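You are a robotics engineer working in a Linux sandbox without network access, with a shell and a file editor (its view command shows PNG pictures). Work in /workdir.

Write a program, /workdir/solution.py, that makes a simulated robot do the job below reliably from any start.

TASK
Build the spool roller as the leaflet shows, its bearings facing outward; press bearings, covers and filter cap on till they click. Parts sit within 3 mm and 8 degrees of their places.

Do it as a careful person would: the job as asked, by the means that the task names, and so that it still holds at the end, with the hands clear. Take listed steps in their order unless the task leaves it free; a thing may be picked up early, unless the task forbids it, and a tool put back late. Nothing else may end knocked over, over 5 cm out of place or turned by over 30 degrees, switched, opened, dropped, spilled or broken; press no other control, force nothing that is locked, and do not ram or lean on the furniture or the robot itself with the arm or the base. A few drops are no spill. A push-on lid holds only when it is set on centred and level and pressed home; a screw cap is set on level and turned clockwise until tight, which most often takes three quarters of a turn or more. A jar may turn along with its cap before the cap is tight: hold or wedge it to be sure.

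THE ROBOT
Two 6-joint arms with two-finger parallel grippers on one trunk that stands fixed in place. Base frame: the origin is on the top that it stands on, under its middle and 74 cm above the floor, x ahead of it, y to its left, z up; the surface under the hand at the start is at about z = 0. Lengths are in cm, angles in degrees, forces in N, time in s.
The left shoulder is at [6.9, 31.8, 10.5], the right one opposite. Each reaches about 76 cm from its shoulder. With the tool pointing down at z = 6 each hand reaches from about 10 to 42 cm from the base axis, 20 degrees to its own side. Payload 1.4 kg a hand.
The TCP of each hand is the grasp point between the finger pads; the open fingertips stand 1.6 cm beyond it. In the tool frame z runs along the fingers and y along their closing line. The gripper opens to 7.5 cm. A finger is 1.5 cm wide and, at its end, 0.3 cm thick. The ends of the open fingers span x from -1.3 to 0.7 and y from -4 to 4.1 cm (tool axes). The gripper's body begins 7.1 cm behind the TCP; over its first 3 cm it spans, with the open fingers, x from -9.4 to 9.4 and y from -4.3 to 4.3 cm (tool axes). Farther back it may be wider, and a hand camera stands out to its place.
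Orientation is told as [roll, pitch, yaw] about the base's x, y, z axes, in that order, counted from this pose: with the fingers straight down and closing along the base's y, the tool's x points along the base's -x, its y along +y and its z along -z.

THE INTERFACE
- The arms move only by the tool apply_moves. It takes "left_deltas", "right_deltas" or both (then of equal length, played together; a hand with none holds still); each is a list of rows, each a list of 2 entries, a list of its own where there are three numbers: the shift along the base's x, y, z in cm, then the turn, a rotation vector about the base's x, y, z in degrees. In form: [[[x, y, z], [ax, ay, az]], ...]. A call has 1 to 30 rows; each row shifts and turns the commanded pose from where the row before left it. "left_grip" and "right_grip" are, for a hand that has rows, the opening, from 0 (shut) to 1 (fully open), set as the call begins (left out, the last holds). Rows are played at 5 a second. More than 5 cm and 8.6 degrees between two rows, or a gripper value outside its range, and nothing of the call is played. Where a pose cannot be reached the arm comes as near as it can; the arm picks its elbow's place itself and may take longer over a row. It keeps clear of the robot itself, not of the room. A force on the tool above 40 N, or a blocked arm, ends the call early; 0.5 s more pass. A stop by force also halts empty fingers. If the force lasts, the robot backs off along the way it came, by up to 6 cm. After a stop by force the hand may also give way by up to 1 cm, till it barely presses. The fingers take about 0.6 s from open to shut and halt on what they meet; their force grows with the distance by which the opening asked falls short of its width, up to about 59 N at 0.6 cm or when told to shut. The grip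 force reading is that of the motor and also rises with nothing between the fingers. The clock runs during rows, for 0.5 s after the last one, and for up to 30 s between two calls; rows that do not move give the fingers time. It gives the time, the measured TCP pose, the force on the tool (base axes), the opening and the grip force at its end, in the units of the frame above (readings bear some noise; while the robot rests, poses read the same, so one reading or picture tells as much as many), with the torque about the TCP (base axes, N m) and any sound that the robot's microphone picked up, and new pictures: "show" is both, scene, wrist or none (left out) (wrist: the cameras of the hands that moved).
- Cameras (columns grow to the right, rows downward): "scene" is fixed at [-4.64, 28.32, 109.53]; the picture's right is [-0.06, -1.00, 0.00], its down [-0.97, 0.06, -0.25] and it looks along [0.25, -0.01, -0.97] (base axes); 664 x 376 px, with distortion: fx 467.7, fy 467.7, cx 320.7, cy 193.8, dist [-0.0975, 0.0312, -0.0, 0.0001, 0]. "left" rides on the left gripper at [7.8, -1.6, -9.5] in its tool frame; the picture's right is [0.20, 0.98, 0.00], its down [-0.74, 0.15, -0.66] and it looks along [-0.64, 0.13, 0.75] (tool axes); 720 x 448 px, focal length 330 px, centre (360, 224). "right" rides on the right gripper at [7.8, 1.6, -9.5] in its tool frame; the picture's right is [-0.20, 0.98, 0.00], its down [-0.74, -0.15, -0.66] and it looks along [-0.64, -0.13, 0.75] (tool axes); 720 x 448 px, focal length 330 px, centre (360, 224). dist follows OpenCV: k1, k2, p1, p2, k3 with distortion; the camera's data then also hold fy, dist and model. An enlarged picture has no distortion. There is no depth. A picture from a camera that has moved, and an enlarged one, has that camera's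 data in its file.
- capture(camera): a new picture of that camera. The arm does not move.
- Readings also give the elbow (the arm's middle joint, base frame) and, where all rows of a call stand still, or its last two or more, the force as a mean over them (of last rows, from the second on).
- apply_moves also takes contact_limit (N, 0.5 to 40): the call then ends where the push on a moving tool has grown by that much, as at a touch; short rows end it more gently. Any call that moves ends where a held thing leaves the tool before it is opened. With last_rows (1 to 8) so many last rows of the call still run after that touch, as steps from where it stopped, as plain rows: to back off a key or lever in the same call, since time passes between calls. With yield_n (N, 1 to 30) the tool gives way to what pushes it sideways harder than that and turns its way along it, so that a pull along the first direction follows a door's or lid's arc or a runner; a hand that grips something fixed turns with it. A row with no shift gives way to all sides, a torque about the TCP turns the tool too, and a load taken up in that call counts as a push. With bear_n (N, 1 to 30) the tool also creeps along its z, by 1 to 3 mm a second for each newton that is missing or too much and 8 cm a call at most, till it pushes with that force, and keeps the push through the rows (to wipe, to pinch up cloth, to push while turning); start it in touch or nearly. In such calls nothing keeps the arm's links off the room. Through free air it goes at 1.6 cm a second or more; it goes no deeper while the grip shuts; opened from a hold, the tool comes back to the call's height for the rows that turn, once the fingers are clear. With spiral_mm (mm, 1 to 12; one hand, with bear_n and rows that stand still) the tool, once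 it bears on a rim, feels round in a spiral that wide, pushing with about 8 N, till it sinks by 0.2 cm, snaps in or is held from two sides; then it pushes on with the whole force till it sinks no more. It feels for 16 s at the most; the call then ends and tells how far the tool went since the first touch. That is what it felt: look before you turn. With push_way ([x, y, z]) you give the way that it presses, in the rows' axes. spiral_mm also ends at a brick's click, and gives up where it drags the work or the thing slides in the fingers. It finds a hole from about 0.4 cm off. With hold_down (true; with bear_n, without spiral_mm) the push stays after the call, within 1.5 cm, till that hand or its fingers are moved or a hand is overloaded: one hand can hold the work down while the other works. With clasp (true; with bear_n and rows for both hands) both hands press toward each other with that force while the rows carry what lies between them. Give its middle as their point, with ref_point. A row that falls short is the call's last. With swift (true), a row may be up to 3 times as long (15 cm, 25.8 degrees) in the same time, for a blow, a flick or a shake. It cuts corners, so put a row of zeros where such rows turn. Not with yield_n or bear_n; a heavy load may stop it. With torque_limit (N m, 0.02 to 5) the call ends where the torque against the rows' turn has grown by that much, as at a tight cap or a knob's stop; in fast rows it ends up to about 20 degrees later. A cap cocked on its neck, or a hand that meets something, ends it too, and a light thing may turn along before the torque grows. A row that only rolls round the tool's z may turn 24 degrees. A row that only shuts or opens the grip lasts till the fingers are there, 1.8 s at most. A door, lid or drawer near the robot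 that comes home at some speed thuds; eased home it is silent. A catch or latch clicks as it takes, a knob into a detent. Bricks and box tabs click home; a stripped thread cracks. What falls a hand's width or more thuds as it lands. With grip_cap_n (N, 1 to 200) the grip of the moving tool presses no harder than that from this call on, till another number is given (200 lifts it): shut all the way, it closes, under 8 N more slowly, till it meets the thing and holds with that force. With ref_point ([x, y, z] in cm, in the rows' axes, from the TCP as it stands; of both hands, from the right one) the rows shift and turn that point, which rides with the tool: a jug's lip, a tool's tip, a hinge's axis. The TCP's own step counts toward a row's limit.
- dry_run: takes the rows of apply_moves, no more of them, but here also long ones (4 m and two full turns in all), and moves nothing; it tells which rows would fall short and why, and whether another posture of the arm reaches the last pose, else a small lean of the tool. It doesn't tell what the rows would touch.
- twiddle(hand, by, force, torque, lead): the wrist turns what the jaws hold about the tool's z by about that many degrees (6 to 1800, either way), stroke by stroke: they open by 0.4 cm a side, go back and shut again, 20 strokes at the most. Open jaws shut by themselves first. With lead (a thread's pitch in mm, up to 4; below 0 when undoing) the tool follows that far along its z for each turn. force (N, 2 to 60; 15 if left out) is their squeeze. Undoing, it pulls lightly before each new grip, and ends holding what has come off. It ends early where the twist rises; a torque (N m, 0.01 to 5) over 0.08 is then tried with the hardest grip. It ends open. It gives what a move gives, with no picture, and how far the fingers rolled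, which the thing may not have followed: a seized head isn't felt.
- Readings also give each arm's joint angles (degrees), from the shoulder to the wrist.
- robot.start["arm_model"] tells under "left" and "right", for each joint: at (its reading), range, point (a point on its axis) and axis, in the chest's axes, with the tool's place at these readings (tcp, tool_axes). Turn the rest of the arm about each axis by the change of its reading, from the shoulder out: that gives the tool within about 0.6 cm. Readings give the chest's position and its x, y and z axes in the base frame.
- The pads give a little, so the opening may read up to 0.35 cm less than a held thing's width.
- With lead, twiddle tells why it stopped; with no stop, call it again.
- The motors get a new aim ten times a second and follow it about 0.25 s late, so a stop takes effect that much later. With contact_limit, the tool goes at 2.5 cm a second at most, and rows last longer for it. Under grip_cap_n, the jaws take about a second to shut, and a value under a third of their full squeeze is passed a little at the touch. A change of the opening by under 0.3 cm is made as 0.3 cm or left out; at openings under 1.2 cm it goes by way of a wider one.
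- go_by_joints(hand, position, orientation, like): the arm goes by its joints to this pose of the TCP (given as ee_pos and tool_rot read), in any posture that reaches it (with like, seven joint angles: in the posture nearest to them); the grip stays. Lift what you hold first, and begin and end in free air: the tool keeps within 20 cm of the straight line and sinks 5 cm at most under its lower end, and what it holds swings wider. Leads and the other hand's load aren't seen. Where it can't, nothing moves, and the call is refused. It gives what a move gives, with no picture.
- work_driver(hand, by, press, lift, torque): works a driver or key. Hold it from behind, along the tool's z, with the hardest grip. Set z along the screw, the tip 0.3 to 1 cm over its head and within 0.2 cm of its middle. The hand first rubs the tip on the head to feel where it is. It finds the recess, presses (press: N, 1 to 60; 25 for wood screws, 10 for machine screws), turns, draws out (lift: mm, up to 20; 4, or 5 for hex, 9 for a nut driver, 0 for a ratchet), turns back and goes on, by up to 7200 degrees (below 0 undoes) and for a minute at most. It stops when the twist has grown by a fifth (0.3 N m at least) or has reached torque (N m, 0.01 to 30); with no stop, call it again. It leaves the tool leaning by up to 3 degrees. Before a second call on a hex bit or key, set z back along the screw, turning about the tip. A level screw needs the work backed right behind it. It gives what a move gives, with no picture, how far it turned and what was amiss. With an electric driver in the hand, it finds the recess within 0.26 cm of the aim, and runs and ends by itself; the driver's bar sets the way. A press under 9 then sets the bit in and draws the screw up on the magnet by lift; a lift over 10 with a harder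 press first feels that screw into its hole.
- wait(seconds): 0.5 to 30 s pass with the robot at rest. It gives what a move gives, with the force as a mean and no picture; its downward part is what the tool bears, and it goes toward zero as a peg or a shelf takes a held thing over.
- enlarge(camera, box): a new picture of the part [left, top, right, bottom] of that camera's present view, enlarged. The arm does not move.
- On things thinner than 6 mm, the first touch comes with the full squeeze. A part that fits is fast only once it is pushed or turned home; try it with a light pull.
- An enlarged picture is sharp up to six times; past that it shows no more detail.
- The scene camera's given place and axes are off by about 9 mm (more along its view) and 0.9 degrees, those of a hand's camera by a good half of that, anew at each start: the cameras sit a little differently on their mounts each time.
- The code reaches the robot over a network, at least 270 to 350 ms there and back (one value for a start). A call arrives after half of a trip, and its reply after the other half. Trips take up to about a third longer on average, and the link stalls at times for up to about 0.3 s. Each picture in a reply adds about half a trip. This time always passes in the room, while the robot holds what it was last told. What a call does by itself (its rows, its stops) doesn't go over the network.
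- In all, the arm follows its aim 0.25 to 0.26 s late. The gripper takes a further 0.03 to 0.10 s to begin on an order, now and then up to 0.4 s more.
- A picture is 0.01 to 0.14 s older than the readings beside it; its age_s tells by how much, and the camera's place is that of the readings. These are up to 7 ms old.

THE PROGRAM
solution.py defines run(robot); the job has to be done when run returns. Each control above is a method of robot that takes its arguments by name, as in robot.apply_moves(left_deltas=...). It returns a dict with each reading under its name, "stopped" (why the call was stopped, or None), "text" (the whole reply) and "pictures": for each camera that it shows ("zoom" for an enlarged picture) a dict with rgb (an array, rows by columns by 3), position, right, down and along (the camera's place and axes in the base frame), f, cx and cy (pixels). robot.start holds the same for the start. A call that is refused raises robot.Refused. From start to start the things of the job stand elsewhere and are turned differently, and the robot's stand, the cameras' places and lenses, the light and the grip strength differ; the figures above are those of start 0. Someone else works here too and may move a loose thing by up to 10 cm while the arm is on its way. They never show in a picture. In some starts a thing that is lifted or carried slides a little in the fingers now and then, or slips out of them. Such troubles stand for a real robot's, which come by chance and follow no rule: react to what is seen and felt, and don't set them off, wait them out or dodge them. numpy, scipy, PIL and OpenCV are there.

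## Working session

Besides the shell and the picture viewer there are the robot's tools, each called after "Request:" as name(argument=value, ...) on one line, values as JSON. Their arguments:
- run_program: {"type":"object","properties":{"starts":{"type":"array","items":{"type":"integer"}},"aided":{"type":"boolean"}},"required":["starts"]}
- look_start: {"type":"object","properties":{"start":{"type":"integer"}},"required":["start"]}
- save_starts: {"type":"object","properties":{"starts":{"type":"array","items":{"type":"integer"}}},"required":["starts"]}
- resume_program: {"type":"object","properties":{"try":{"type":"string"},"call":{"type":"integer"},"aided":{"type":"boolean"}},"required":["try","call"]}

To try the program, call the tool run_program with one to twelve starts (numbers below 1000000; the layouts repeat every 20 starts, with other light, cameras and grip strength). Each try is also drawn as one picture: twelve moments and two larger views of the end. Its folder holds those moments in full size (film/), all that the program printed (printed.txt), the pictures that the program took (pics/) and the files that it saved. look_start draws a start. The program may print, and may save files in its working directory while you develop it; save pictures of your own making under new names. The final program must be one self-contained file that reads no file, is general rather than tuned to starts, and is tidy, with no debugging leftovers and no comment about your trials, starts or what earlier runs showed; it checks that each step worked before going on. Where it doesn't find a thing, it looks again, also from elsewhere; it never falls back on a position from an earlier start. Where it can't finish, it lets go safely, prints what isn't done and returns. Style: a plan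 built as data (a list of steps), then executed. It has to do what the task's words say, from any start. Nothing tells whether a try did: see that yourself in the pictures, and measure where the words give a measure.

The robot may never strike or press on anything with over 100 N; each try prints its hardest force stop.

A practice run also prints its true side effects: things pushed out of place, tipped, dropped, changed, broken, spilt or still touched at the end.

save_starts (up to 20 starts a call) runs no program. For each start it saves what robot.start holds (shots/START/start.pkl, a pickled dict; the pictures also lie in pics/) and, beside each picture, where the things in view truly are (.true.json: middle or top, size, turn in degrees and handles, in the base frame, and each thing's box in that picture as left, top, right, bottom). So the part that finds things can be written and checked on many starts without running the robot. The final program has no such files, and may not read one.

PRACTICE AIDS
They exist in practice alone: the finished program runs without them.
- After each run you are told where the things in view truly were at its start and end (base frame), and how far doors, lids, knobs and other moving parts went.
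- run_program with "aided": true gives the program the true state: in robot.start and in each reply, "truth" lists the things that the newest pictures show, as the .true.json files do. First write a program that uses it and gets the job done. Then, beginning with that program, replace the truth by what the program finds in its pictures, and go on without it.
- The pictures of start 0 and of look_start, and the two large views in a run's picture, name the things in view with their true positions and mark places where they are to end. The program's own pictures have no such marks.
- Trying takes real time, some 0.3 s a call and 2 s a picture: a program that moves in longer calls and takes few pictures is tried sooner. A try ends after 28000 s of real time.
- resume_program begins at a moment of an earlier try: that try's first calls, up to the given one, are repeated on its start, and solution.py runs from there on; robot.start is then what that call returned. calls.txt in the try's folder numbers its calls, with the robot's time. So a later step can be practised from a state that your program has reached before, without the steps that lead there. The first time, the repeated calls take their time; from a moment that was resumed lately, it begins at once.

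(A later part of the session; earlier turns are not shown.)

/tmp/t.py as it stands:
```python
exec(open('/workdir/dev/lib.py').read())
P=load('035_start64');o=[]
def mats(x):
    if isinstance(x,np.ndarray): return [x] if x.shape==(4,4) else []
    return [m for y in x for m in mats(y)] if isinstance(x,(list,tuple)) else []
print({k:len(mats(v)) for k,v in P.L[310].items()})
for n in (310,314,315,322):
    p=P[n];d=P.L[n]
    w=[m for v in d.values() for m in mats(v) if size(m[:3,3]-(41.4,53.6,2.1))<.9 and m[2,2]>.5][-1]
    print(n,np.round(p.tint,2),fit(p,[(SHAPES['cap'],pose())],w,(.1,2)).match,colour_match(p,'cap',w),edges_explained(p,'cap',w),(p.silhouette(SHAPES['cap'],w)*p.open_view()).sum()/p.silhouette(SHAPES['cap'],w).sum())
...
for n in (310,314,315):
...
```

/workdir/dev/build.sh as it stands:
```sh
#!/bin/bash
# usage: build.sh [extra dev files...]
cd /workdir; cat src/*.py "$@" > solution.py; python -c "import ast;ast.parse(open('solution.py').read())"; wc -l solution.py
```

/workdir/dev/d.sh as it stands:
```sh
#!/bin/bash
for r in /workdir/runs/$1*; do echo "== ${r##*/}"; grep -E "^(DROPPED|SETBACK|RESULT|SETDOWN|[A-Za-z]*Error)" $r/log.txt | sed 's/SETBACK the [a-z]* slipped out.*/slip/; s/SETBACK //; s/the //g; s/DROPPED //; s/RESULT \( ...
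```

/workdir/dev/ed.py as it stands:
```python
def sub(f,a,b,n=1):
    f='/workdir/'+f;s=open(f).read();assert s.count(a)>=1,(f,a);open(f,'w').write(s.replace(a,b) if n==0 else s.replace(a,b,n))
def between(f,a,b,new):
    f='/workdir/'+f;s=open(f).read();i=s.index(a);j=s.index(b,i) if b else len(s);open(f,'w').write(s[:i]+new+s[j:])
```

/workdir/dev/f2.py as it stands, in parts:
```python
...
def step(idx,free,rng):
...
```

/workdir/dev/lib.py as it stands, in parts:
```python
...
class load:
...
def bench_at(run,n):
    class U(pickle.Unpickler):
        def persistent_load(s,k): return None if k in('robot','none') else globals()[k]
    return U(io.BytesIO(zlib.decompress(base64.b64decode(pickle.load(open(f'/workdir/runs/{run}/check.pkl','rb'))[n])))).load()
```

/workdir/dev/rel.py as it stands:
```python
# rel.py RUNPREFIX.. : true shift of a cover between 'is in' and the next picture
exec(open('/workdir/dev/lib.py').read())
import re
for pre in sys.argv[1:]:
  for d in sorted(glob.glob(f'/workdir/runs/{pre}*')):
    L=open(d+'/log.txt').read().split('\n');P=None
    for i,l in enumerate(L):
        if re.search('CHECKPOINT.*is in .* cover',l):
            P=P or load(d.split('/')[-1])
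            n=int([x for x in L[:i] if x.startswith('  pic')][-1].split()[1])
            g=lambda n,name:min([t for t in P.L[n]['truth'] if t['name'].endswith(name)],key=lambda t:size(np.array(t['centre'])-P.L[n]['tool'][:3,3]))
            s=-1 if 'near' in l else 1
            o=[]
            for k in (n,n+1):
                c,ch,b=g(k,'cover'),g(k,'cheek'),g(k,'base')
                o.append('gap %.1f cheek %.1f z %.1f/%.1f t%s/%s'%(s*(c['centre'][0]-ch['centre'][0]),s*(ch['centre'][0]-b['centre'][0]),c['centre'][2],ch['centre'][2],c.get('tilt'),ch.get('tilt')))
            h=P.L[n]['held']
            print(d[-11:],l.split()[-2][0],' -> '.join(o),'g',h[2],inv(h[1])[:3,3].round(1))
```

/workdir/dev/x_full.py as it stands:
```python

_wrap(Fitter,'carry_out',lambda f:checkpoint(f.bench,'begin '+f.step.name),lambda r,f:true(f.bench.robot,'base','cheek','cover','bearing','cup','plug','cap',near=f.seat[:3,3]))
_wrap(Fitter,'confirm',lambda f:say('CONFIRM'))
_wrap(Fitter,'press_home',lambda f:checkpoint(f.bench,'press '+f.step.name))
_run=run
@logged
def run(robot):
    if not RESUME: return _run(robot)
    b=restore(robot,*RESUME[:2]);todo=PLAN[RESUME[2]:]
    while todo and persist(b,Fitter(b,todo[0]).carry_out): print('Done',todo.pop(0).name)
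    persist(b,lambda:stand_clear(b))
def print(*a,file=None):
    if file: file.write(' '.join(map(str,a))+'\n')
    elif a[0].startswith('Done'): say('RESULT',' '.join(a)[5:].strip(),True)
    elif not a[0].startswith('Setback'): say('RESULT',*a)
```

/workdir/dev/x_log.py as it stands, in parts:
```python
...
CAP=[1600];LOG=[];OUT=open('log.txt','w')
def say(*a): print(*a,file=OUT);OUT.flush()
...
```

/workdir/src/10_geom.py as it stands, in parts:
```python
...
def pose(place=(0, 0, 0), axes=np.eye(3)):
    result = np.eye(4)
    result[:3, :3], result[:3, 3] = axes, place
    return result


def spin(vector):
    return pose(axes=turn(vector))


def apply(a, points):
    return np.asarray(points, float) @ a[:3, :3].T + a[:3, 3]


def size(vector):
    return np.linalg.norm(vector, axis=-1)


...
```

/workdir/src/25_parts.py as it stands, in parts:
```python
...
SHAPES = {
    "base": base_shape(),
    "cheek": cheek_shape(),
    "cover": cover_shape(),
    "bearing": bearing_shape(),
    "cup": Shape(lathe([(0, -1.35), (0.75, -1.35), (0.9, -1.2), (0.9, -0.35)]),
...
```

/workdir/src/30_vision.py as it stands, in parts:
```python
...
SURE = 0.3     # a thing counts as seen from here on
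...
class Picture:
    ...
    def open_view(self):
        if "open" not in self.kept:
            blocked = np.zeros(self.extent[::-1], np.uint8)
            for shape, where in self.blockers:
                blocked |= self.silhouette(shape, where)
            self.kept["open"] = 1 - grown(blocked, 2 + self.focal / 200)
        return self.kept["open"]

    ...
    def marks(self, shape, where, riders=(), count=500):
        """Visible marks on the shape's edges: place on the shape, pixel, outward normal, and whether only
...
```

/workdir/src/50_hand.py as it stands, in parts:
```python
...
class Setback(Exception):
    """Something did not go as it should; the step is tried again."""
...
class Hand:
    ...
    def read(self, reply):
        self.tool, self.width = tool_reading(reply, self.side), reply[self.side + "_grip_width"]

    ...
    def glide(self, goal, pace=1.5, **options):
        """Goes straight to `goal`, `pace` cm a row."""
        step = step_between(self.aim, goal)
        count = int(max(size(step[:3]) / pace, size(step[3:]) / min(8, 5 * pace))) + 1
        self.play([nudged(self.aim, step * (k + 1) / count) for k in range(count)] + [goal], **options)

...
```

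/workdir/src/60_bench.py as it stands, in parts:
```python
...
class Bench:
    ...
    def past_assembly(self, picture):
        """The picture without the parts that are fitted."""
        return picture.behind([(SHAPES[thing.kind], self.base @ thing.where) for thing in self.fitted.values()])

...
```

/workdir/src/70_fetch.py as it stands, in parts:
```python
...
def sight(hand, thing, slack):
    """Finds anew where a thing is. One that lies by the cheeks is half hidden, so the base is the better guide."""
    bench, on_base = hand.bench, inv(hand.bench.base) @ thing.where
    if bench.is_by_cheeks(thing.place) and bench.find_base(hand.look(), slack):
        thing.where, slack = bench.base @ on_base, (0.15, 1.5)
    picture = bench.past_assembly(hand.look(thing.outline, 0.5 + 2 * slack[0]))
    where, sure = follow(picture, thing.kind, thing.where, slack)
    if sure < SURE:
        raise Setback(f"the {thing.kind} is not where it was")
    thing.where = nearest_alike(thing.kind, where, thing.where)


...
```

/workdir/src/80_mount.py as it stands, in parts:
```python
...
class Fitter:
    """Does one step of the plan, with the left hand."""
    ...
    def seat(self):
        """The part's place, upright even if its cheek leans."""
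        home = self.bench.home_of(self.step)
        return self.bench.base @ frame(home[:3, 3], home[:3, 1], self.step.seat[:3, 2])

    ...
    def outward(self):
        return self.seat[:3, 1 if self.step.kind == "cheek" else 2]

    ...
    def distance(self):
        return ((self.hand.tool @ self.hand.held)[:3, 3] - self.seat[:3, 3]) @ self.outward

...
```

```bash
cd /workdir && sed -n '/    def silhouette(/,/^def riders_of/p' src/30_vision.py | head -75; cat >> /tmp/t.py <<'EOF'
C=pickle.load(open('/workdir/runs/035_start64/check.pkl','rb'));b=bench_at('035_start64',max(k for k in C if k<774))
for n in (310,314,315):
    p=b.past_assembly(P[n]);w=[m for v in P.L[n].values() for m in mats(v) if size(m[:3,3]-(41.4,53.6,2.1))<.9 and m[2,2]>.5][-1]
    print(p.eye[:3,3],p.open_view().mean(),P[n].open_view().mean(),len(p.marks(SHAPES['cap'],w)[0]),len(P[n].marks(SHAPES['cap'],w)[0]))
EOF
python3 /tmp/t.py | tail -3
```

```text
    def silhouette(self, shape, where, shrink=1):
        mask = np.zeros(self.extent[::-1] // shrink, np.uint8)
        for piece in shape.pieces:
            corners = np.clip(self.pixels(apply(where, piece)) / shrink * 8, -1e5, 1e5).astype(np.int32)
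            cv2.fillConvexPoly(mask, cv2.convexHull(corners), 1, shift=3)
        return mask

    def open_view(self):
        if "open" not in self.kept:
            blocked = np.zeros(self.extent[::-1], np.uint8)
            for shape, where in self.blockers:
                blocked |= self.silhouette(shape, where)
            self.kept["open"] = 1 - grown(blocked, 2 + self.focal / 200)
        return self.kept["open"]

    def edges(self):
        """The picture's edges, one pixel wide, as complex numbers: strength from 0 to 1, and twice the angle."""
        if "edges" not in self.kept:
            image = self.smooth(self.focal / 800)
            dx, dy = (cv2.Sobel(image, cv2.CV_32F, k, 1 - k) for k in (1, 0))
            contrast = np.hypot(dx, dy).max(2)
            least = max(10, 3 * np.median(contrast))
            thin = cv2.Canny(dx.astype(np.int16), dy.astype(np.int16), least, 1.5 * least, L2gradient=True) > 0
            way = np.exp(1j * np.angle(((dx + 1j * dy) ** 2).sum(2)))
            self.kept["edges"] = thin * way * contrast / (contrast + 2 * least)
        return self.kept["edges"]

    def behind(self, blockers):
        """The same picture with more shapes standing in its view."""
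        other = copy(self)
        other.blockers = self.blockers + list(blockers)
        other.kept = {key: value for key, value in self.kept.items() if key != "open"}
        return other

    def marks(self, shape, where, riders=(), count=500):
        """Visible marks on the shape's edges: place on the shape, pixel, outward normal, and whether only
        background lies beyond. Riders are shapes that may hide it, posed in its frame."""
        eye = apply(inv(where), self.eye[:3, 3])
        spacing = 4 / self.focal
        for _ in range(2):
            edges, shares, outline = shape.edge_marks(eye, spacing)
            points, along = shape.on_edges(edges, shares)
            pixels = self.pixels(apply(where, points))
            keep = np.flatnonzero(((pixels > 5) & (pixels < self.extent - 6)).all(1))
            if len(keep) < 1.2 * count:
                break
            spacing *= len(keep) / count
        keep = keep[~shape.hides(eye, points[keep])]
        for other, at in [*riders, *[(s, inv(where) @ at) for s, at in self.blockers]]:
            keep = keep[~other.hides(apply(inv(at), eye), apply(inv(at), points[keep]))]
        points, pixels = points[keep], pixels[keep]
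        outward = unit(np.cross(along[keep], points - eye))
        outward *= np.where((outward * shape.sides[edges[keep]].sum(1)).sum(1) < 0, -1, 1)[:, None]
        tangent = unit(self.pixels(apply(where, points + 0.01 * along[keep])) - pixels)
        normals = tangent[:, ::-1] * [1, -1]
        normals *= np.sign((normals * (self.pixels(apply(where, points + 0.01 * outward)) - pixels)).sum(1))[:, None]
        return points, pixels, normals, outline[keep] & ~shape.hides(eye, eye + 9 * (points + 0.04 * outward - eye))


def sample(image, pixels):
    pixels = pixels.astype(np.float32)
    return cv2.remap(image, pixels[..., 0], pixels[..., 1], cv2.INTER_CUBIC, borderMode=cv2.BORDER_REPLICATE)


STEPS = np.arange(-16, 17)


def riders_of(part, parts):
[35.44 37.96  5.33] 0.0 0.9200303819444444 180 180
[29.32 44.71  6.05] 0.8622612847222222 0.8622612847222222 354 354
[30.3  45.33  4.57] 0.7350477430555555 0.7350477430555555 354 354
```

```bash
cd /workdir && grep -A5 "def pixels" src/30_vision.py
```

```text
    def pixels(self, points):
        ahead = apply(inv(self.eye), points)
        return ahead[..., :2] / np.maximum(ahead[..., 2:], 0.3) * self.focal + self.centre

    def ground(self, pixels, height):
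        """Where the rays through these pixels meet the level `height`."""
```

```bash
cd /workdir && cat > /tmp/e.py <<'EOF'
exec(open('/workdir/dev/ed.py').read())
sub('src/30_vision.py','''        for piece in shape.pieces:
            corners = np.clip(self.pixels(apply(where, piece)) / shrink * 8, -1e5, 1e5).astype(np.int32)
            cv2.fillConvexPoly(mask, cv2.convexHull(corners), 1, shift=3)
''','''        for corners in (apply(where, piece) for piece in shape.pieces):
            if ((corners - self.eye[:3, 3]) @ self.eye[:3, 2]).max() > 0:
                pixels = np.clip(self.pixels(corners) / shrink * 8, -1e5, 1e5).astype(np.int32)
                cv2.fillConvexPoly(mask, cv2.convexHull(pixels), 1, shift=3)
''')
sub('src/70_fetch.py','''    if sure < SURE:
        raise Setback(f"the {thing.kind} is not where''','''    if sure < (SURE if slack[0] > 1 else 0.2):
        raise Setback(f"the {thing.kind} is not where''')
EOF
python3 /tmp/e.py; cat > dev/x_half.py <<'EOF'
CAP[0]=2200;FELL=set();_feel=Fitter.feel_in
def feel(f):
    _feel(f)
    key=int(abs(f.bench.robot.start['left_ee_pos'][0])*100+abs(f.bench.robot.start['right_ee_pos'][1])*100)
    if f.step.name in FELL or f.step.kind!='cover' or key%3==0 or (key%3==1)!=(f.step.name=='near cover'): return
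    FELL.add(f.step.name);s=1 if key%2 else -1
    pin=f.seat[:3,3]+s*4.5*Y;t=pose(pin)@spin(5*s*np.sign(f.outward[0])*Z)@pose(-pin)
    f.hand.glide(t@pose(.25*f.outward)@f.hand.aim,.2);f.sight();say('DROPPED forced half fall',round(f.distance(),2))
    f.distance=lambda:.2
_rel=Fitter.release
def rel(f):
    try: _rel(f)
    finally: f.__dict__.pop('distance',None)
Fitter.feel_in=feel;Fitter.release=rel
EOF
dev/build.sh dev/x_log.py dev/x_full.py dev/x_half.py; rm -rf runs/033_* runs/029_*; df -h /workdir | tail -1
```

```text
2186 solution.py
/dev/vda        252G  9.1G   73G  12% /
```

Request:
run_program(starts=[70,71,72,73,74,75,76,77], aided=true)

```text
start 70: the program ran to its end; ended at 1553 s after 880 calls; force stops 0; side effects: none; picture: runs/036_start70/film.png
truly, at the start (base frame, cm): roller cheek middle [26.0, 37.5, 2.6], turned -90.0 degrees; roller cheek middle [35.9, 40.7, 2.5], turned 103.0 degrees; filter cup middle [36.8, 50.0, 2.2], turned -90.0 degrees; felt plug middle [38.8, 24.0, 1.3], turned 116.0 degrees; skate bearing middle [24.3, -1.0, 2.0], turned -90.0 degrees; skate bearing middle [24.3, -6.7, 2.0], turned -90.0 degrees; bearing cover middle [40.2, -14.5, 1.5], turned -21.0 degrees; skate bearing middle [24.3, -12.4, 2.0], turned -90.0 degrees; bearing cover middle [34.8, -21.3, 1.5], turned -1.0 degrees; filter cap middle [19.9, 44.4, 1.7], turned -179.0 degrees; blue shorts middle [43.9, -37.2, 3.2], its own corners (two of the hem, then the upper outer ends) [[39.9, -42.0, 0.1], [50.9, -40.1, 0.1], [52.6, -42.3, 2.6], [39.6, -46.3, 0.5]], the middle of its top edge [52.4, -38.0, 4.5], 19% lying open; roller leaflet middle [55.4, 27.5, 13.3], turned -91.0 degrees; cheek board middle [30.8, 41.5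, 0.8], turned -90.0 degrees; roller base middle [28.8, 16.0, 2.3], turned -90.0 degrees; bearing board middle [30.8, -9.5, 1.0], turned -90.0 degrees; yellow t-shirt middle [42.9, 67.6, 3.5], its own corners (two of the hem, then the upper outer ends) [[36.9, 65.2, 0.1], [42.0, 69.9, 0.1], [53.5, 66.5, 0.1], [45.4, 63.7, 0.1]], the middle of its top edge [44.5, 65.5, 7.7], 17% lying open
truly, at the end (base frame, cm): roller cheek middle [24.3, 18.6, 3.4], turned -86.0 degrees; roller cheek middle [30.6, 19.0, 3.4], turned 94.0 degrees; filter cup middle [28.1, 9.1, 5.0], turned -91.0 degrees; felt plug middle [28.1, 9.1, 6.2], turned 179.0 degrees; skate bearing middle [24.5, 14.1, 4.2], turned 101.0 degrees; skate bearing middle [23.9, 23.1, 4.2], turned 100.0 degrees; bearing cover middle [23.2, 18.5, 4.1], turned 94.0 degrees; skate bearing middle [31.0, 14.5, 4.2], turned -81.0 degrees; skate bearing middle [30.4, 23.5, 4.2], turned 89.0 degrees; bearing cover middle [31.7, 19.1, 4.1], turned -86.0 degrees; filter cap middle [28.1, 9.1, 6.9], turned -180.0 degrees; cheek board middle [30.8, 41.5, 0.8], turned -90.0 degrees; bearing board middle [30.7, -9.5, 1.0], turned -90.0 degrees; roller base middle [27.6, 16.0, 2.3], turned -86.0 degrees; blue shorts middle [43.9, -37.2, 3.2], its own corners (two of the hem, then the upper outer ends) [[39.9, -42.0, 0.1], [50.9, -40.1, 0.1], [52.6, -42.3, 2.6], [39.6, -46.3, 0.5]], the middle of its top edge [52.4, -38.0, 4.5], 19% lying open; roller leaflet middle [55.4, 27.5, 13.3], turned -91.0 degrees

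start 71: the program ran to its end; ended at 2020 s after 1233 calls; force stops 0; side effects: none; picture: runs/036_start71/film.png
truly, at the start (base frame, cm): roller cheek middle [22.9, 37.3, 2.2], turned -170.0 degrees; roller cheek middle [41.3, 35.9, 1.7], turned 105.0 degrees; filter cup middle [34.9, 51.9, 2.2], turned -124.0 degrees; felt plug middle [26.6, 45.8, 2.1], turned 30.0 degrees; skate bearing middle [24.3, -1.0, 2.0], turned -90.0 degrees; skate bearing middle [24.3, -6.7, 2.0], turned -90.0 degrees; bearing cover middle [37.5, -4.0, 2.3], turned 176.0 degrees; skate bearing middle [24.3, -12.4, 2.0], turned -90.0 degrees; skate bearing middle [24.3, -18.1, 2.0], turned -90.0 degrees; bearing cover middle [41.6, -14.7, 1.3], turned -114.0 degrees; filter cap middle [24.6, 50.0, 2.0], turned -90.0 degrees; blue shorts middle [43.9, -37.2, 3.2], its own corners (two of the hem, then the upper outer ends) [[39.9, -42.0, 0.1], [50.9, -40.1, 0.1], [52.6, -42.3, 2.6], [39.6, -46.3, 0.5]], the middle of its top edge [52.4, -38.0, 4.5], 19% lying open; bearing board middle [30.8, -9.5, 1.0], turned -90.0 degrees; yellow t-shirt middle [42.9, 67.6, 3.5], its own corners (two of the hem, then the upper outer ends) [[36.9, 65.2, 0.1], [42.0, 69.9, 0.1], [53.5, 66.5, 0.1], [45.4, 63.7, 0.1]], the middle of its top edge [44.5, 65.5, 7.7], 17% lying open; cheek board middle [30.8, 41.5, 0.8], turned -90.0 degrees
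truly, at the end (base frame, cm): roller cheek middle [30.5, 19.0, 3.4], turned 92.0 degrees; roller cheek middle [24.1, 18.8, 3.4], turned -88.0 degrees; filter cup middle [27.6, 9.2, 5.0], turned -94.0 degrees; felt plug middle [27.6, 9.2, 6.2], turned 59.0 degrees; skate bearing middle [24.2, 14.3, 4.2], turned -140.0 degrees; skate bearing middle [23.9, 23.2, 4.2], turned -118.0 degrees; bearing cover middle [23.0, 18.7, 4.1], turned 92.0 degrees; skate bearing middle [30.7, 14.5, 4.2], turned -19.0 degrees; skate bearing middle [30.4, 23.5, 4.2], turned 94.0 degrees; bearing cover middle [31.5, 19.0, 4.1], turned 92.0 degrees; filter cap middle [27.6, 9.2, 6.9], turned 28.0 degrees; cheek board middle [30.8, 41.5, 0.8], turned -90.0 degrees; bearing board middle [30.8, -9.5, 1.0], turned -90.0 degrees; roller base middle [27.4, 16.1, 2.3], turned -88.0 degrees; blue shorts middle [43.9, -37.2, 3.2], its own corners (two of the hem, then the upper outer ends) [[39.9, -42.0, 0.1], [50.9, -40.1, 0.1], [52.6, -42.3, 2.6], [39.6, -46.3, 0.5]], the middle of its top edge [52.4, -38.0, 4.5], 19% lying open; roller leaflet middle [57.9, 22.9, 13.3], turned -88.0 degrees

start 72: the program ran to its end; ended at 2219 s after 1239 calls; force stops 0; side effects: none; picture: runs/036_start72/film.png
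truly, at the start (base frame, cm): roller cheek middle [24.1, 41.1, 2.4], turned -161.0 degrees; roller cheek middle [39.8, 43.6, 2.1], turned 107.0 degrees; filter cup middle [40.0, 54.1, 2.2], turned 59.0 degrees; felt plug middle [24.4, 55.3, 2.1], turned 160.0 degrees; skate bearing middle [24.3, 4.0, 2.0], turned -90.0 degrees; skate bearing middle [24.3, -1.7, 2.0], turned -90.0 degrees; bearing cover middle [29.2, -4.4, 2.1], turned 100.0 degrees; skate bearing middle [24.3, -7.4, 2.0], turned -90.0 degrees; skate bearing middle [24.3, -13.1, 2.0], turned -90.0 degrees; bearing cover middle [41.8, 8.4, 1.3], turned 64.0 degrees; filter cap middle [31.6, 59.9, 1.7], turned -171.0 degrees; blue shorts middle [43.9, -32.2, 3.2], its own corners (two of the hem, then the upper outer ends) [[39.9, -37.0, 0.1], [50.9, -35.1, 0.1], [52.6, -37.3, 2.6], [39.6, -41.3, 0.5]], the middle of its top edge [52.4, -33.0, 4.5], 19% lying open; cheek board middle [30.8, 46.5, 0.8], turned -90.0 degrees; bearing board middle [30.8, -4.5, 1.0], turned -90.0 degrees; yellow t-shirt middle [42.9, 72.6, 3.5], its own corners (two of the hem, then the upper outer ends) [[36.9, 70.2, 0.1], [42.0, 74.9, 0.1], [53.5, 71.5, 0.1], [45.4, 68.7, 0.1]], the middle of its top edge [44.5, 70.5, 7.7], 17% lying open; roller base middle [28.8, 21.0, 2.3], turned -90.0 degrees
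truly, at the end (base frame, cm): roller cheek middle [25.7, 23.8, 3.4], turned -90.0 degrees; roller cheek middle [32.0, 23.8, 3.4], turned 90.0 degrees; filter cup middle [28.8, 14.1, 5.0], turned 87.0 degrees; felt plug middle [28.7, 14.1, 6.2], turned 126.0 degrees; skate bearing middle [25.6, 19.3, 4.2], turned -92.0 degrees; skate bearing middle [25.6, 28.3, 4.2], turned -90.0 degrees; bearing cover middle [24.6, 23.8, 4.1], turned -90.0 degrees; skate bearing middle [32.1, 19.3, 4.2], turned 85.0 degrees; skate bearing middle [32.1, 28.3, 4.2], turned -49.0 degrees; bearing cover middle [33.1, 23.8, 4.1], turned -90.0 degrees; filter cap middle [28.8, 14.1, 6.9], turned 135.0 degrees; cheek board middle [30.8, 46.5, 0.8], turned -90.0 degrees; roller base middle [28.8, 21.0, 2.3], turned -90.0 degrees; blue shorts middle [43.9, -32.2, 3.2], its own corners (two of the hem, then the upper outer ends) [[39.9, -37.0, 0.1], [50.9, -35.1, 0.1], [52.6, -37.3, 2.6], [39.6, -41.3, 0.5]], the middle of its top edge [52.4, -33.0, 4.5], 19% lying open; bearing board middle [30.8, -4.5, 1.0], turned -90.0 degrees; roller leaflet middle [60.4, 29.4, 13.3], turned -88.0 degrees

start 73: the program ran to its end; ended at 2445 s after 1423 calls; force stops 0; side effects: none; picture: runs/036_start73/film.png
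truly, at the start (base frame, cm): roller cheek middle [28.2, 34.6, 2.5], turned 81.0 degrees; roller cheek middle [42.1, 50.2, 1.6], turned 102.0 degrees; filter cup middle [33.2, 56.2, 1.4], turned 38.0 degrees; felt plug middle [21.1, 48.5, 2.1], turned -76.0 degrees; skate bearing middle [24.3, -1.0, 2.0], turned -90.0 degrees; skate bearing middle [24.3, -6.7, 2.0], turned -90.0 degrees; bearing cover middle [31.0, -6.5, 2.3], turned -90.0 degrees; skate bearing middle [24.3, -12.4, 2.0], turned -90.0 degrees; skate bearing middle [24.3, -18.1, 2.0], turned -90.0 degrees; bearing cover middle [41.3, -4.4, 1.4], turned -52.0 degrees; filter cap middle [19.7, 43.8, 1.7], turned 52.0 degrees; blue shorts middle [43.9, -37.2, 3.2], its own corners (two of the hem, then the upper outer ends) [[39.9, -42.0, 0.1], [50.9, -40.1, 0.1], [52.6, -42.3, 2.6], [39.6, -46.3, 0.5]], the middle of its top edge [52.4, -38.0, 4.5], 19% lying open; cheek board middle [30.8, 41.5, 0.8], turned -90.0 degrees; yellow t-shirt middle [42.9, 67.6, 3.5], its own corners (two of the hem, then the upper outer ends) [[36.9, 65.2, 0.1], [42.0, 69.9, 0.1], [53.5, 66.5, 0.1], [45.4, 63.7, 0.1]], the middle of its top edge [44.5, 65.5, 7.7], 17% lying open; bearing board middle [30.8, -9.5, 1.0], turned -90.0 degrees
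truly, at the end (base frame, cm): roller cheek middle [26.5, 19.1, 3.4], turned -92.0 degrees; roller cheek middle [32.8, 18.9, 3.4], turned 88.0 degrees; filter cup middle [29.3, 9.4, 5.0], turned -71.0 degrees; felt plug middle [29.3, 9.3, 6.2], turned 180.0 degrees; skate bearing middle [26.2, 14.6, 4.2], turned 93.0 degrees; skate bearing middle [26.5, 23.6, 4.2], turned 93.0 degrees; bearing cover middle [25.4, 19.2, 4.1], turned 88.0 degrees; skate bearing middle [32.7, 14.4, 4.2], turned -86.0 degrees; skate bearing middle [33.0, 23.4, 4.2], turned 94.0 degrees; bearing cover middle [33.9, 18.9, 4.1], turned 88.0 degrees; filter cap middle [29.3, 9.4, 6.9], turned 47.0 degrees; cheek board middle [30.8, 41.5, 0.8], turned -90.0 degrees; bearing board middle [30.3, -8.8, 1.0], turned -88.0 degrees; roller base middle [29.5, 16.2, 2.3], turned -92.0 degrees; blue shorts middle [43.9, -37.2, 3.2], its own corners (two of the hem, then the upper outer ends) [[39.9, -42.0, 0.1], [50.9, -40.1, 0.1], [52.6, -42.3, 2.6], [39.6, -46.3, 0.5]], the middle of its top edge [52.4, -38.0, 4.5], 19% lying open; roller leaflet middle [59.6, 24.8, 13.3], turned -86.0 degrees

start 74: the program ran to its end; ended at 2309 s after 1273 calls; force stops 0; side effects: none; picture: runs/036_start74/film.png
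truly, at the start (base frame, cm): roller cheek middle [21.2, 45.6, 1.7], turned -147.0 degrees; roller cheek middle [33.5, 44.8, 2.2], turned -103.0 degrees; filter cup middle [37.4, 57.0, 2.2], turned -101.0 degrees; felt plug middle [30.3, 59.3, 2.1], turned -162.0 degrees; skate bearing middle [24.5, 8.0, 2.0], turned -92.0 degrees; skate bearing middle [24.3, 2.3, 2.0], turned -92.0 degrees; bearing cover middle [35.3, -8.6, 1.5], turned -2.0 degrees; skate bearing middle [24.1, -3.4, 2.0], turned -92.0 degrees; skate bearing middle [23.9, -9.1, 2.0], turned -92.0 degrees; bearing cover middle [39.2, 12.0, 1.4], turned -101.0 degrees; filter cap middle [22.3, 56.5, 2.0], turned -31.0 degrees; blue shorts middle [43.9, -27.2, 3.2], its own corners (two of the hem, then the upper outer ends) [[39.9, -32.0, 0.1], [50.9, -30.1, 0.1], [52.6, -32.3, 2.6], [39.6, -36.3, 0.5]], the middle of its top edge [52.4, -28.0, 4.5], 19% lying open; cheek board middle [32.0, 51.9, 0.8], turned -86.0 degrees; yellow t-shirt middle [42.9, 77.6, 3.5], its own corners (two of the hem, then the upper outer ends) [[36.9, 75.2, 0.1], [42.0, 79.9, 0.1], [53.5, 76.5, 0.1], [45.4, 73.7, 0.1]], the middle of its top edge [44.5, 75.5, 7.7], 17% lying open; bearing board middle [30.7, -0.7, 1.0], turned -92.0 degrees; roller base middle [28.8, 26.0, 2.3], turned -90.0 degrees
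truly, at the end (base frame, cm): roller cheek middle [26.5, 29.0, 3.4], turned -93.0 degrees; roller cheek middle [32.8, 28.7, 3.4], turned 87.0 degrees; filter cup middle [29.2, 19.2, 5.0], turned -78.0 degrees; felt plug middle [29.2, 19.2, 6.2], turned 106.0 degrees; skate bearing middle [32.7, 24.2, 4.2], turned -94.0 degrees; skate bearing middle [26.2, 24.5, 4.2], turned 116.0 degrees; bearing cover middle [33.9, 28.7, 4.1], turned -93.0 degrees; skate bearing middle [26.6, 33.5, 4.2], turned -135.0 degrees; skate bearing middle [33.1, 33.2, 4.2], turned 86.0 degrees; bearing cover middle [25.4, 29.0, 4.1], turned 87.0 degrees; filter cap middle [29.2, 19.2, 6.9], turned -100.0 degrees; roller base middle [29.5, 26.1, 2.3], turned -93.0 degrees; blue shorts middle [43.9, -27.2, 3.2], its own corners (two of the hem, then the upper outer ends) [[39.9, -32.0, 0.1], [50.9, -30.1, 0.1], [52.6, -32.3, 2.6], [39.6, -36.3, 0.5]], the middle of its top edge [52.4, -28.0, 4.5], 19% lying open; cheek board middle [32.0, 51.9, 0.8], turned -86.0 degrees; bearing board middle [30.7, -0.7, 1.0], turned -92.0 degrees; roller leaflet middle [60.0, 27.8, 13.3], turned -88.0 degrees

start 75: the program ran to its end; ended at 2348 s after 1260 calls; force stops 0; side effects: none; picture: runs/036_start75/film.png
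truly, at the start (base frame, cm): roller cheek middle [19.7, 47.2, 1.6], turned -90.0 degrees; roller cheek middle [41.2, 46.5, 2.0], turned 157.0 degrees; filter cup middle [42.3, 63.4, 1.4], turned 161.0 degrees; felt plug middle [18.7, 61.8, 1.0], turned -90.0 degrees; skate bearing middle [24.3, 9.0, 2.0], turned -90.0 degrees; skate bearing middle [24.3, 3.3, 2.0], turned -90.0 degrees; bearing cover middle [33.1, -5.9, 1.5], turned 60.0 degrees; skate bearing middle [24.3, -2.4, 2.0], turned -90.0 degrees; skate bearing middle [24.3, -8.1, 2.0], turned -90.0 degrees; bearing cover middle [40.2, 8.6, 1.8], turned -122.0 degrees; filter cap middle [35.8, 54.8, 2.0], turned 151.0 degrees; blue shorts middle [43.9, -27.2, 3.2], its own corners (two of the hem, then the upper outer ends) [[39.9, -32.0, 0.1], [50.9, -30.1, 0.1], [52.6, -32.3, 2.6], [39.6, -36.3, 0.5]], the middle of its top edge [52.4, -28.0, 4.5], 19% lying open; cheek board middle [30.8, 51.5, 0.8], turned -90.0 degrees; yellow t-shirt middle [42.9, 77.6, 3.5], its own corners (two of the hem, then the upper outer ends) [[36.9, 75.2, 0.1], [42.0, 79.9, 0.1], [53.5, 76.5, 0.1], [45.4, 73.7, 0.1]], the middle of its top edge [44.5, 75.5, 7.7], 17% lying open; bearing board middle [30.8, 0.5, 1.0], turned -90.0 degrees; roller base middle [28.8, 26.0, 2.3], turned -90.0 degrees
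truly, at the end (base frame, cm): roller cheek middle [25.9, 29.0, 3.4], turned -91.0 degrees; roller cheek middle [32.3, 28.9, 3.4], turned 89.0 degrees; filter cup middle [42.3, 63.4, 1.4], turned 161.0 degrees; felt plug middle [18.7, 61.8, 1.0], turned -90.0 degrees; skate bearing middle [32.3, 24.4, 4.2], turned -93.0 degrees; skate bearing middle [25.9, 33.5, 4.2], turned 169.0 degrees; bearing cover middle [24.8, 29.0, 4.1], turned 89.0 degrees; skate bearing middle [25.8, 24.5, 4.2], turned -164.0 degrees; skate bearing middle [32.4, 33.4, 4.2], turned 91.0 degrees; bearing cover middle [35.4, 28.7, 0.7], turned 93.0 degrees; filter cap middle [36.2, 55.6, 2.0], turned 155.0 degrees; roller base middle [29.0, 26.2, 2.3], turned -91.0 degrees; blue shorts middle [43.9, -27.2, 3.2], its own corners (two of the hem, then the upper outer ends) [[39.9, -32.0, 0.1], [50.9, -30.1, 0.1], [52.6, -32.3, 2.6], [39.6, -36.3, 0.5]], the middle of its top edge [52.4, -28.0, 4.5], 19% lying open; cheek board middle [31.5, 52.0, 0.8], turned -86.0 degrees; bearing board middle [30.8, 0.5, 1.0], turned -90.0 degrees; roller leaflet middle [60.7, 23.6, 13.3], turned -90.0 degrees

start 76: the program ran to its end; ended at 2338 s after 1187 calls; force stops 0; side effects: none; picture: runs/036_start76/film.png
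truly, at the start (base frame, cm): roller cheek middle [26.6, 47.3, 2.6], turned -94.0 degrees; roller cheek middle [37.7, 48.4, 2.6], turned 84.0 degrees; filter cup middle [18.2, 42.1, 1.4], turned -97.0 degrees; felt plug middle [31.9, 53.3, 2.1], turned -102.0 degrees; skate bearing middle [24.3, 9.0, 2.0], turned -90.0 degrees; skate bearing middle [24.3, 3.3, 2.0], turned -90.0 degrees; bearing cover middle [35.4, -8.7, 1.5], turned -113.0 degrees; skate bearing middle [24.3, -2.4, 2.0], turned -90.0 degrees; skate bearing middle [24.3, -8.1, 2.0], turned -90.0 degrees; bearing cover middle [39.8, 8.5, 1.5], turned -71.0 degrees; filter cap middle [16.7, 57.0, 1.2], turned 156.0 degrees; blue shorts middle [43.9, -27.2, 3.2], its own corners (two of the hem, then the upper outer ends) [[39.9, -32.0, 0.1], [50.9, -30.1, 0.1], [52.6, -32.3, 2.6], [39.6, -36.3, 0.5]], the middle of its top edge [52.4, -28.0, 4.5], 19% lying open; cheek board middle [31.7, 50.9, 0.8], turned -94.0 degrees; yellow t-shirt middle [42.9, 77.6, 3.5], its own corners (two of the hem, then the upper outer ends) [[36.9, 75.2, 0.1], [42.0, 79.9, 0.1], [53.5, 76.5, 0.1], [45.4, 73.7, 0.1]], the middle of its top edge [44.5, 75.5, 7.7], 17% lying open; bearing board middle [30.8, 0.5, 1.0], turned -90.0 degrees; roller base middle [28.8, 26.0, 2.3], turned -90.0 degrees
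truly, at the end (base frame, cm): roller cheek middle [25.1, 28.7, 3.4], turned -88.0 degrees; roller cheek middle [31.5, 28.9, 3.4], turned 92.0 degrees; filter cup middle [28.6, 19.2, 5.0], turned 113.0 degrees; felt plug middle [28.5, 19.2, 6.2], turned -72.0 degrees; skate bearing middle [31.7, 24.5, 4.2], turned -90.0 degrees; skate bearing middle [25.2, 24.2, 4.2], turned 138.0 degrees; bearing cover middle [24.0, 28.7, 4.1], turned 92.0 degrees; skate bearing middle [24.9, 33.2, 4.2], turned -93.0 degrees; skate bearing middle [31.4, 33.4, 4.2], turned 96.0 degrees; bearing cover middle [32.6, 29.0, 4.1], turned 92.0 degrees; filter cap middle [28.6, 19.2, 6.9], turned 11.0 degrees; roller base middle [28.4, 26.0, 2.3], turned -88.0 degrees; cheek board middle [31.7, 50.9, 0.8], turned -94.0 degrees; blue shorts middle [43.9, -27.2, 3.2], its own corners (two of the hem, then the upper outer ends) [[39.9, -32.0, 0.1], [50.9, -30.1, 0.1], [52.6, -32.3, 2.6], [39.6, -36.3, 0.5]], the middle of its top edge [52.4, -28.0, 4.5], 19% lying open; bearing board middle [30.7, 0.5, 1.0], turned -90.0 degrees; roller leaflet middle [56.2, 30.4, 13.3], turned -93.0 degrees

start 77: the program ran to its end; ended at 1734 s after 939 calls; force stops 0; side effects: none; picture: runs/036_start77/film.png
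truly, at the start (base frame, cm): roller cheek middle [21.2, 44.0, 2.0], turned -171.0 degrees; roller cheek middle [41.8, 40.0, 1.7], turned 47.0 degrees; filter cup middle [39.7, 59.8, 2.2], turned -141.0 degrees; felt plug middle [21.6, 51.4, 2.1], turned 32.0 degrees; skate bearing middle [24.3, 9.0, 2.0], turned -90.0 degrees; skate bearing middle [24.3, 3.3, 2.0], turned -90.0 degrees; bearing cover middle [39.5, -0.7, 1.5], turned -159.0 degrees; skate bearing middle [24.3, -2.4, 2.0], turned -90.0 degrees; skate bearing middle [24.3, -8.1, 2.0], turned -90.0 degrees; bearing cover middle [42.4, 10.8, 1.2], turned 118.0 degrees; filter cap middle [33.1, 65.0, 1.7], turned 47.0 degrees; blue shorts middle [43.9, -27.2, 3.2], its own corners (two of the hem, then the upper outer ends) [[39.9, -32.0, 0.1], [50.9, -30.1, 0.1], [52.6, -32.3, 2.6], [39.6, -36.3, 0.5]], the middle of its top edge [52.4, -28.0, 4.5], 19% lying open; roller base middle [28.8, 26.0, 2.3], turned -90.0 degrees; roller leaflet middle [60.5, 24.8, 13.3], turned -89.0 degrees; cheek board middle [30.4, 51.2, 0.8], turned -88.0 degrees; bearing board middle [30.8, 0.5, 1.0], turned -90.0 degrees
truly, at the end (base frame, cm): roller cheek middle [31.6, 29.0, 3.4], turned 92.0 degrees; roller cheek middle [25.2, 28.8, 3.4], turned -88.0 degrees; filter cup middle [28.7, 19.2, 5.0], turned -108.0 degrees; felt plug middle [28.7, 19.1, 6.2], turned -27.0 degrees; skate bearing middle [31.8, 24.5, 4.2], turned -90.0 degrees; skate bearing middle [25.3, 24.3, 4.2], turned 178.0 degrees; bearing cover middle [32.7, 29.0, 4.1], turned -88.0 degrees; skate bearing middle [25.1, 33.3, 4.2], turned -95.0 degrees; skate bearing middle [31.5, 33.5, 4.2], turned -87.0 degrees; bearing cover middle [24.2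, 28.8, 4.1], turned -88.0 degrees; filter cap middle [28.7, 19.2, 6.9], turned -71.0 degrees; roller base middle [28.5, 26.1, 2.3], turned -88.0 degrees; cheek board middle [30.4, 51.2, 0.8], turned -88.0 degrees; blue shorts middle [43.9, -27.2, 3.2], its own corners (two of the hem, then the upper outer ends) [[39.9, -32.0, 0.1], [50.9, -30.1, 0.1], [52.6, -32.3, 2.6], [39.6, -36.3, 0.5]], the middle of its top edge [52.4, -28.0, 4.5], 19% lying open; bearing board middle [30.8, 0.5, 1.0], turned -90.0 degrees; roller leaflet middle [60.5, 24.8, 13.3], turned -89.0 degrees
```

```bash
cd /workdir; dev/d.sh 036 | cut -c1-300 | grep -v "^OK [a-z ]*$"; python3 dev/rel.py 036 | cut -c8-100
```

```text
== 036_start70
forced half fall 0.48|near cover has fallen off|left hand fell short|OK near cover
RESULT The spool roller is built.|
== 036_start71
left hand fell short|OK far cheek
bearing could not be gripped as it lay|OK first near bearing
forced half fall 0.5|near cover has fallen off|OK near cover
fingers did not close on bearing as they should|OK first far bearing
fingers did not close on cover as they should|OK far cover
filter cap does not go in|OK filter cap
RESULT The spool roller is built.|
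== 036_start72
far cover has fallen off|3x far cover does not go in|OK far cover
SETDOWN right|OK filter cap
RESULT The spool roller is built.|
== 036_start73
left hand does not get to bearing|second far bearing does not go in|OK second far bearing
forced half fall 0.5|2x far cover has fallen off|5x cover could not be gripped as it lay|left hand fell short|OK far cover
RESULT The spool roller is built.|
== 036_start74
slip|OK far cheek
slip|2x far cover has fallen off|4x cover could not be gripped as it lay|2x far cover has fallen off|OK far cover
fingers did not close on plug as they should|OK felt plug
RESULT The spool roller is built.|
== 036_start75
forced half fall 0.51|near cover has fallen off|cover could not be gripped as it lay|OK near cover
far cover has fallen off|7x cover could not be gripped as it lay|2x left hand does not get to cover|right hand does not get to cover|far cover has fallen off|3x cover could not be gripped as it lay|2x cover is not where it was|cover could not be gripped as it lay|left hand does not get to cover|far 
== 036_start76
near cover does not go in|forced half fall 0.52|near cover has fallen off|6x cover could not be gripped as it lay|left hand does not get to cover|OK near cover
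4x cover could not be gripped as it lay|left hand fell short|OK far cover
SETDOWN right|OK filter cap
RESULT The spool roller is built.|
== 036_start77
forced half fall 0.51|near cover has fallen off|cover could not be gripped as it lay|OK near cover
RESULT The spool roller is built.|
rt70 n gap 1.2 cheek 3.1 z 4.2/3.5 t90/90 -> gap 1.5 cheek 3.1 z 4.2/3.4 t91/91 g 2 [ 0.2 -0.
rt70 n gap 1.1 cheek 3.2 z 4.3/3.5 t90/90 -> gap 1.3 cheek 3.3 z 4.1/3.4 t93/93 g 0 [-0.2  1.
rt70 f gap 1.1 cheek 2.9 z 4.3/3.5 t89/89 -> gap 1.3 cheek 3.0 z 4.1/3.4 t93/93 g 2 [-0.  -1.
rt71 n gap 1.2 cheek 3.0 z 4.2/3.5 t89/89 -> gap 1.5 cheek 3.1 z 4.1/3.5 t89/90 g 0 [-0.2  1.
rt71 n gap 1.3 cheek 3.1 z 4.3/3.5 t90/89 -> gap 1.4 cheek 3.2 z 4.1/3.4 t93/93 g 2 [-0.  -1.
rt71 f gap 1.2 cheek 2.9 z 4.4/3.6 t89/89 -> gap 1.3 cheek 3.1 z 4.1/3.4 t93/93 g 46 [ 0.2 -1
rt72 n gap 1.2 cheek 3.2 z 4.1/3.4 t93/93 -> gap 1.4 cheek 3.2 z 4.1/3.4 t93/93 g 0 [-0.1  1.
rt72 f gap 1.2 cheek 3.2 z 4.2/3.5 t92/92 -> gap -7.4 cheek 3.2 z 4.1/3.4 t93/93 g 2 [-0.4 -1
rt72 f gap 1.3 cheek 3.1 z 4.3/3.5 t92/91 -> gap 1.3 cheek 3.2 z 4.1/3.4 t93/93 g 0 [-0.1  1.
rt73 n gap 1.2 cheek 3.1 z 4.4/3.6 t90/89 -> gap 1.3 cheek 3.2 z 4.1/3.4 t93/93 g 0 [-0.   1.
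rt73 f gap 1.2 cheek 3.0 z 4.2/3.5 t89/89 -> gap 1.5 cheek 3.0 z 4.2/3.5 t89/88 g 0 [-0.1  1.
rt73 f gap 1.2 cheek 3.1 z 4.2/3.5 t90/90 -> gap -7.4 cheek 3.2 z 4.1/3.4 t93/93 g 2 [-0.  -1
rt73 f gap 1.2 cheek 3.1 z 4.2/3.5 t90/90 -> gap 1.3 cheek 3.2 z 4.1/3.4 t93/93 g 0 [-0.4  1.
rt74 n gap 1.2 cheek 3.0 z 4.2/3.5 t89/89 -> gap 1.3 cheek 3.2 z 4.1/3.4 t93/93 g 0 [0.  1.1 
rt74 f gap 1.2 cheek 3.0 z 4.2/3.5 t90/90 -> gap -7.4 cheek 3.1 z 4.1/3.4 t93/91 g 0 [-0.   1
rt74 f gap 1.2 cheek 3.0 z 4.3/3.5 t89/89 -> gap 1.5 cheek 3.1 z 1.7/3.4 t180/93 g 0 [-0.1  1
rt74 f gap 1.1 cheek 3.2 z 4.2/3.5 t90/90 -> gap -7.4 cheek 3.3 z 4.1/3.4 t93/92 g 2 [ 0.1 -1
rt74 f gap 1.2 cheek 3.1 z 4.2/3.5 t88/89 -> gap 1.3 cheek 3.3 z 3.3/3.4 t94/93 g 0 [-0.1  1.
rt74 f gap 1.1 cheek 3.1 z 4.4/3.6 t88/88 -> gap 1.2 cheek 3.3 z 4.1/3.4 t93/93 g 44 [-0.   1
rt75 n gap 1.2 cheek 3.0 z 4.3/3.5 t90/90 -> gap 1.4 cheek 3.0 z 4.4/3.5 t90/87 g 0 [0.  1.1 
rt75 n gap 1.1 cheek 3.1 z 4.3/3.5 t89/89 -> gap 1.3 cheek 3.2 z 4.1/3.4 t93/93 g 0 [-0.1  1.
rt75 f gap 1.1 cheek 3.0 z 4.3/3.5 t89/89 -> gap 2.7 cheek 3.1 z 0.7/3.4 t172/91 g 2 [ 0.1 -1
rt75 f gap 1.1 cheek 3.0 z 4.3/3.5 t89/89 -> gap 1.8 cheek 3.0 z 1.9/3.5 t135/90 g 0 [-0.1  1
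rt75 f gap 1.2 cheek 3.0 z 4.2/3.5 t88/88 -> gap 3.3 cheek 3.2 z 0.7/3.4 t175/93 g 2 [-0.1 -1
rt76 n gap 1.2 cheek 3.1 z 4.3/3.5 t90/89 -> gap 1.5 cheek 3.0 z 4.4/3.5 t91/87 g 0 [-0.1  1.
rt76 n gap 1.2 cheek 3.1 z 4.3/3.5 t90/90 -> gap 1.3 cheek 3.2 z 4.1/3.4 t93/93 g 0 [0.  1.2 
rt76 f gap 1.2 cheek 2.9 z 4.4/3.6 t89/88 -> gap 1.3 cheek 3.1 z 4.1/3.4 t93/93 g 0 [-0.3  1.
rt77 n gap 1.2 cheek 3.0 z 4.3/3.5 t89/89 -> gap 1.4 cheek 3.0 z 4.4/3.5 t90/87 g 0 [-0.1  1.
rt77 n gap 1.2 cheek 3.1 z 4.3/3.5 t89/89 -> gap 1.4 cheek 3.2 z 4.1/3.4 t93/93 g 2 [-0.  -1.
rt77 f gap 1.3 cheek 2.9 z 4.2/3.5 t89/90 -> gap 1.3 cheek 3.1 z 4.1/3.4 t93/93 g 0 [-0.2  1.
```

```bash
cd /workdir; g(){ grep -A${3:-5} "is in $2 cover" runs/$1/log.txt | grep "^ #" | head -${4:-10} | sed 's/  */ /g; s/\b0\././g; s/ () {}//; s/ t[0-9]* l//; s/{.*}//; s/\[ /[/g' | cut -c1-110; echo; }; g 036_start74 far; g 036_start75 far;  g 036_start70 far; g 036_start74 near; g 035_start62 far 4; g 035_start69 far 4
```

```text
 #638 2 [33.23 28.88 5.4 ] err [.06 .06 .05] F [.6 .1 1.5] w 1.23 35.5 
 #639 8 ()  [33.62 28.9 5.27] err [.45 .08 .42] F [1.2 -.5 2.7] w 1.27 6.0 
 #640 2 (1.77,)  [33.44 28.95 5.11] err [.27 .13 .26] F [.1 . 1.1] w 1.77 .1 
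 #641 17 [33.08 29.02 6.83] err [-.07 .28 -.42] F [-1.1 .1 -1.1] w 1.77 .1 
 #642 4 [33.09 28.98 9.04] err [-.04 .31 -.31] F [.4 1.2 .3] w 1.77 .0 
 #764 2 [33.4 28.91 5.49] err [.12 -.21 .25] F [-1.1 . 1.5] w 1.23 33.7 
 #765 8 ()  [33.69 28.9 5.33] err [.41 -.22 .59] F [.2 . 3.2] w 1.27 6.2 
 #766 2 (1.77,)  [33.56 28.92 5.19] err [.28 -.2 .45] F [-.8 .6 .6] w 1.77 .0 
 #767 17 [33.28 29.03 6.97] err [.02 -.02 -.17] F [.4 .1 -1.2] w 1.77 .0 
 #768 4 [33.27 28.98 9. ] err [.03 . -.24] F [-.2 .1 -1.1] w 1.77 .1 

 #754 2 [32.91 28.66 5.35] err [.07 -.14 .05] F [-1.6 -.1 1. ] w 1.22 32.9 
 #755 8 ()  [33.27 28.69 5.27] err [.43 -.11 .47] F [.9 -1.3 1.8] w 1.25 6.8 
 #756 2 (1.75,)  [33.27 28.65 5.26] err [.43 -.15 .46] F [.4 .1 .5] w 1.78 .2 
 #757 18 [32.89 28.72 6.83] err [.1 -.09 -.37] F [-.5 -1.1 -.5] w 1.78 .1 
 #758 4 [32.8 28.74 8.94] err [.06 -.08 -.36] F [-.3 .1 -.6] w 1.78 .1 
 #1017 2 [33.07 28.72 5.33] err [.03 .02 .25] F [-.4 -.4 .9] w 1.22 31.7 
 #1018 8 ()  [33.35 28.66 5.24] err [.31 -.04 .66] F [.5 . 2.5] w 1.29 6.9 
 #1019 2 (1.79,)  [33.49 28.68 4.96] err [.45 -.02 .38] F [1.5 .1 .7] w 1.78 .1 
 #1020 18 [33.01 28.77 6.8 ] err [.03 .08 -.18] F [.5 1. -.4] w 1.78 .1 
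 #1021 4 [32.92 28.77 8.89] err [-.01 .08 -.19] F [-.7 -1. -.5] w 1.78 .0 

 #737 2 [31.96 18.84 5.11] err [.15 -.08 -.14] F [1. -.8 .6] w 1.23 34.8 
 #738 8 ()  [32.05 18.77 5.03] err [.24 -.15 .28] F [1.4 -.4 3. ] w 1.26 7.4 
 #739 2 (1.76,)  [32. 18.8 4.89] err [.19 -.12 .14] F [-.4 -.4 .1] w 1.77 .4 
 #740 18 [31.81 18.93 6.69] err [-.01 -.04 -.46] F [-.5 -.5 -.2] w 1.77 .1 
 #741 4 [31.67 19.05 8.73] err [-.17 .04 -.51] F [-.1 -1.2 -1.1] w 1.77 .0 

 #383 2 [24.43 29.06 5.19] err [-.19 .14 .07] F [1.4 -.8 .2] w 1.23 36.2 
 #384 8 ()  [24.37 28.98 5.05] err [-.25 .06 .43] F [-.6 1.7 4.2] w 1.27 5.6 
 #385 2 (1.77,)  [24.23 28.98 5.06] err [-.39 .06 .44] F [-1.3 -1.1 -.1] w 1.77 .0 
 #386 17 [24.53 28.87 6.79] err [-.15 .04 -.22] F [-.9 .3 -1. ] w 1.77 .0 
 #387 4 [24.69 28.74 8.9 ] err [-.04 -.01 -.21] F [.3 .3 -1.6] w 1.77 .0 

 #600 2 [33.15 23.07 5.49] err [.08 -.09 .05] F [. -.1 1. ] w 1.22 36.7 
 #601 2 (1.72,)  [33.18 23.14 5.48] err [.11 -.02 .04] F [-.7 .3 -.6] w 1.71 .0 
 #602 17 [32.96 23.16 7.49] err [.01 -.05 -.34] F [-.2 -.4 -.4] w 1.71 .0 
 #603 4 [32.72 23.27 9.56] err [-.12 .02 -.37] F [.1 1. -.5] w 1.71 .1 

 #645 2 [33.1 28.31 5.47] err [.11 .1 .17] F [-1.3 -.1 1. ] w 1.21 36.9 
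 #646 2 (1.71,)  [33.08 28.33 5.44] err [.09 .12 .14] F [.4 -.1 .6] w 1.72 .1 
 #647 17 [32.74 28.42 7.36] err [-.11 .09 -.34] F [-.2 -.4 -.6] w 1.72 .1 
 #648 4 [32.56 28.54 9.48] err [-.17 .12 -.31] F [.2 .4 -.8] w 1.72 .0 
```

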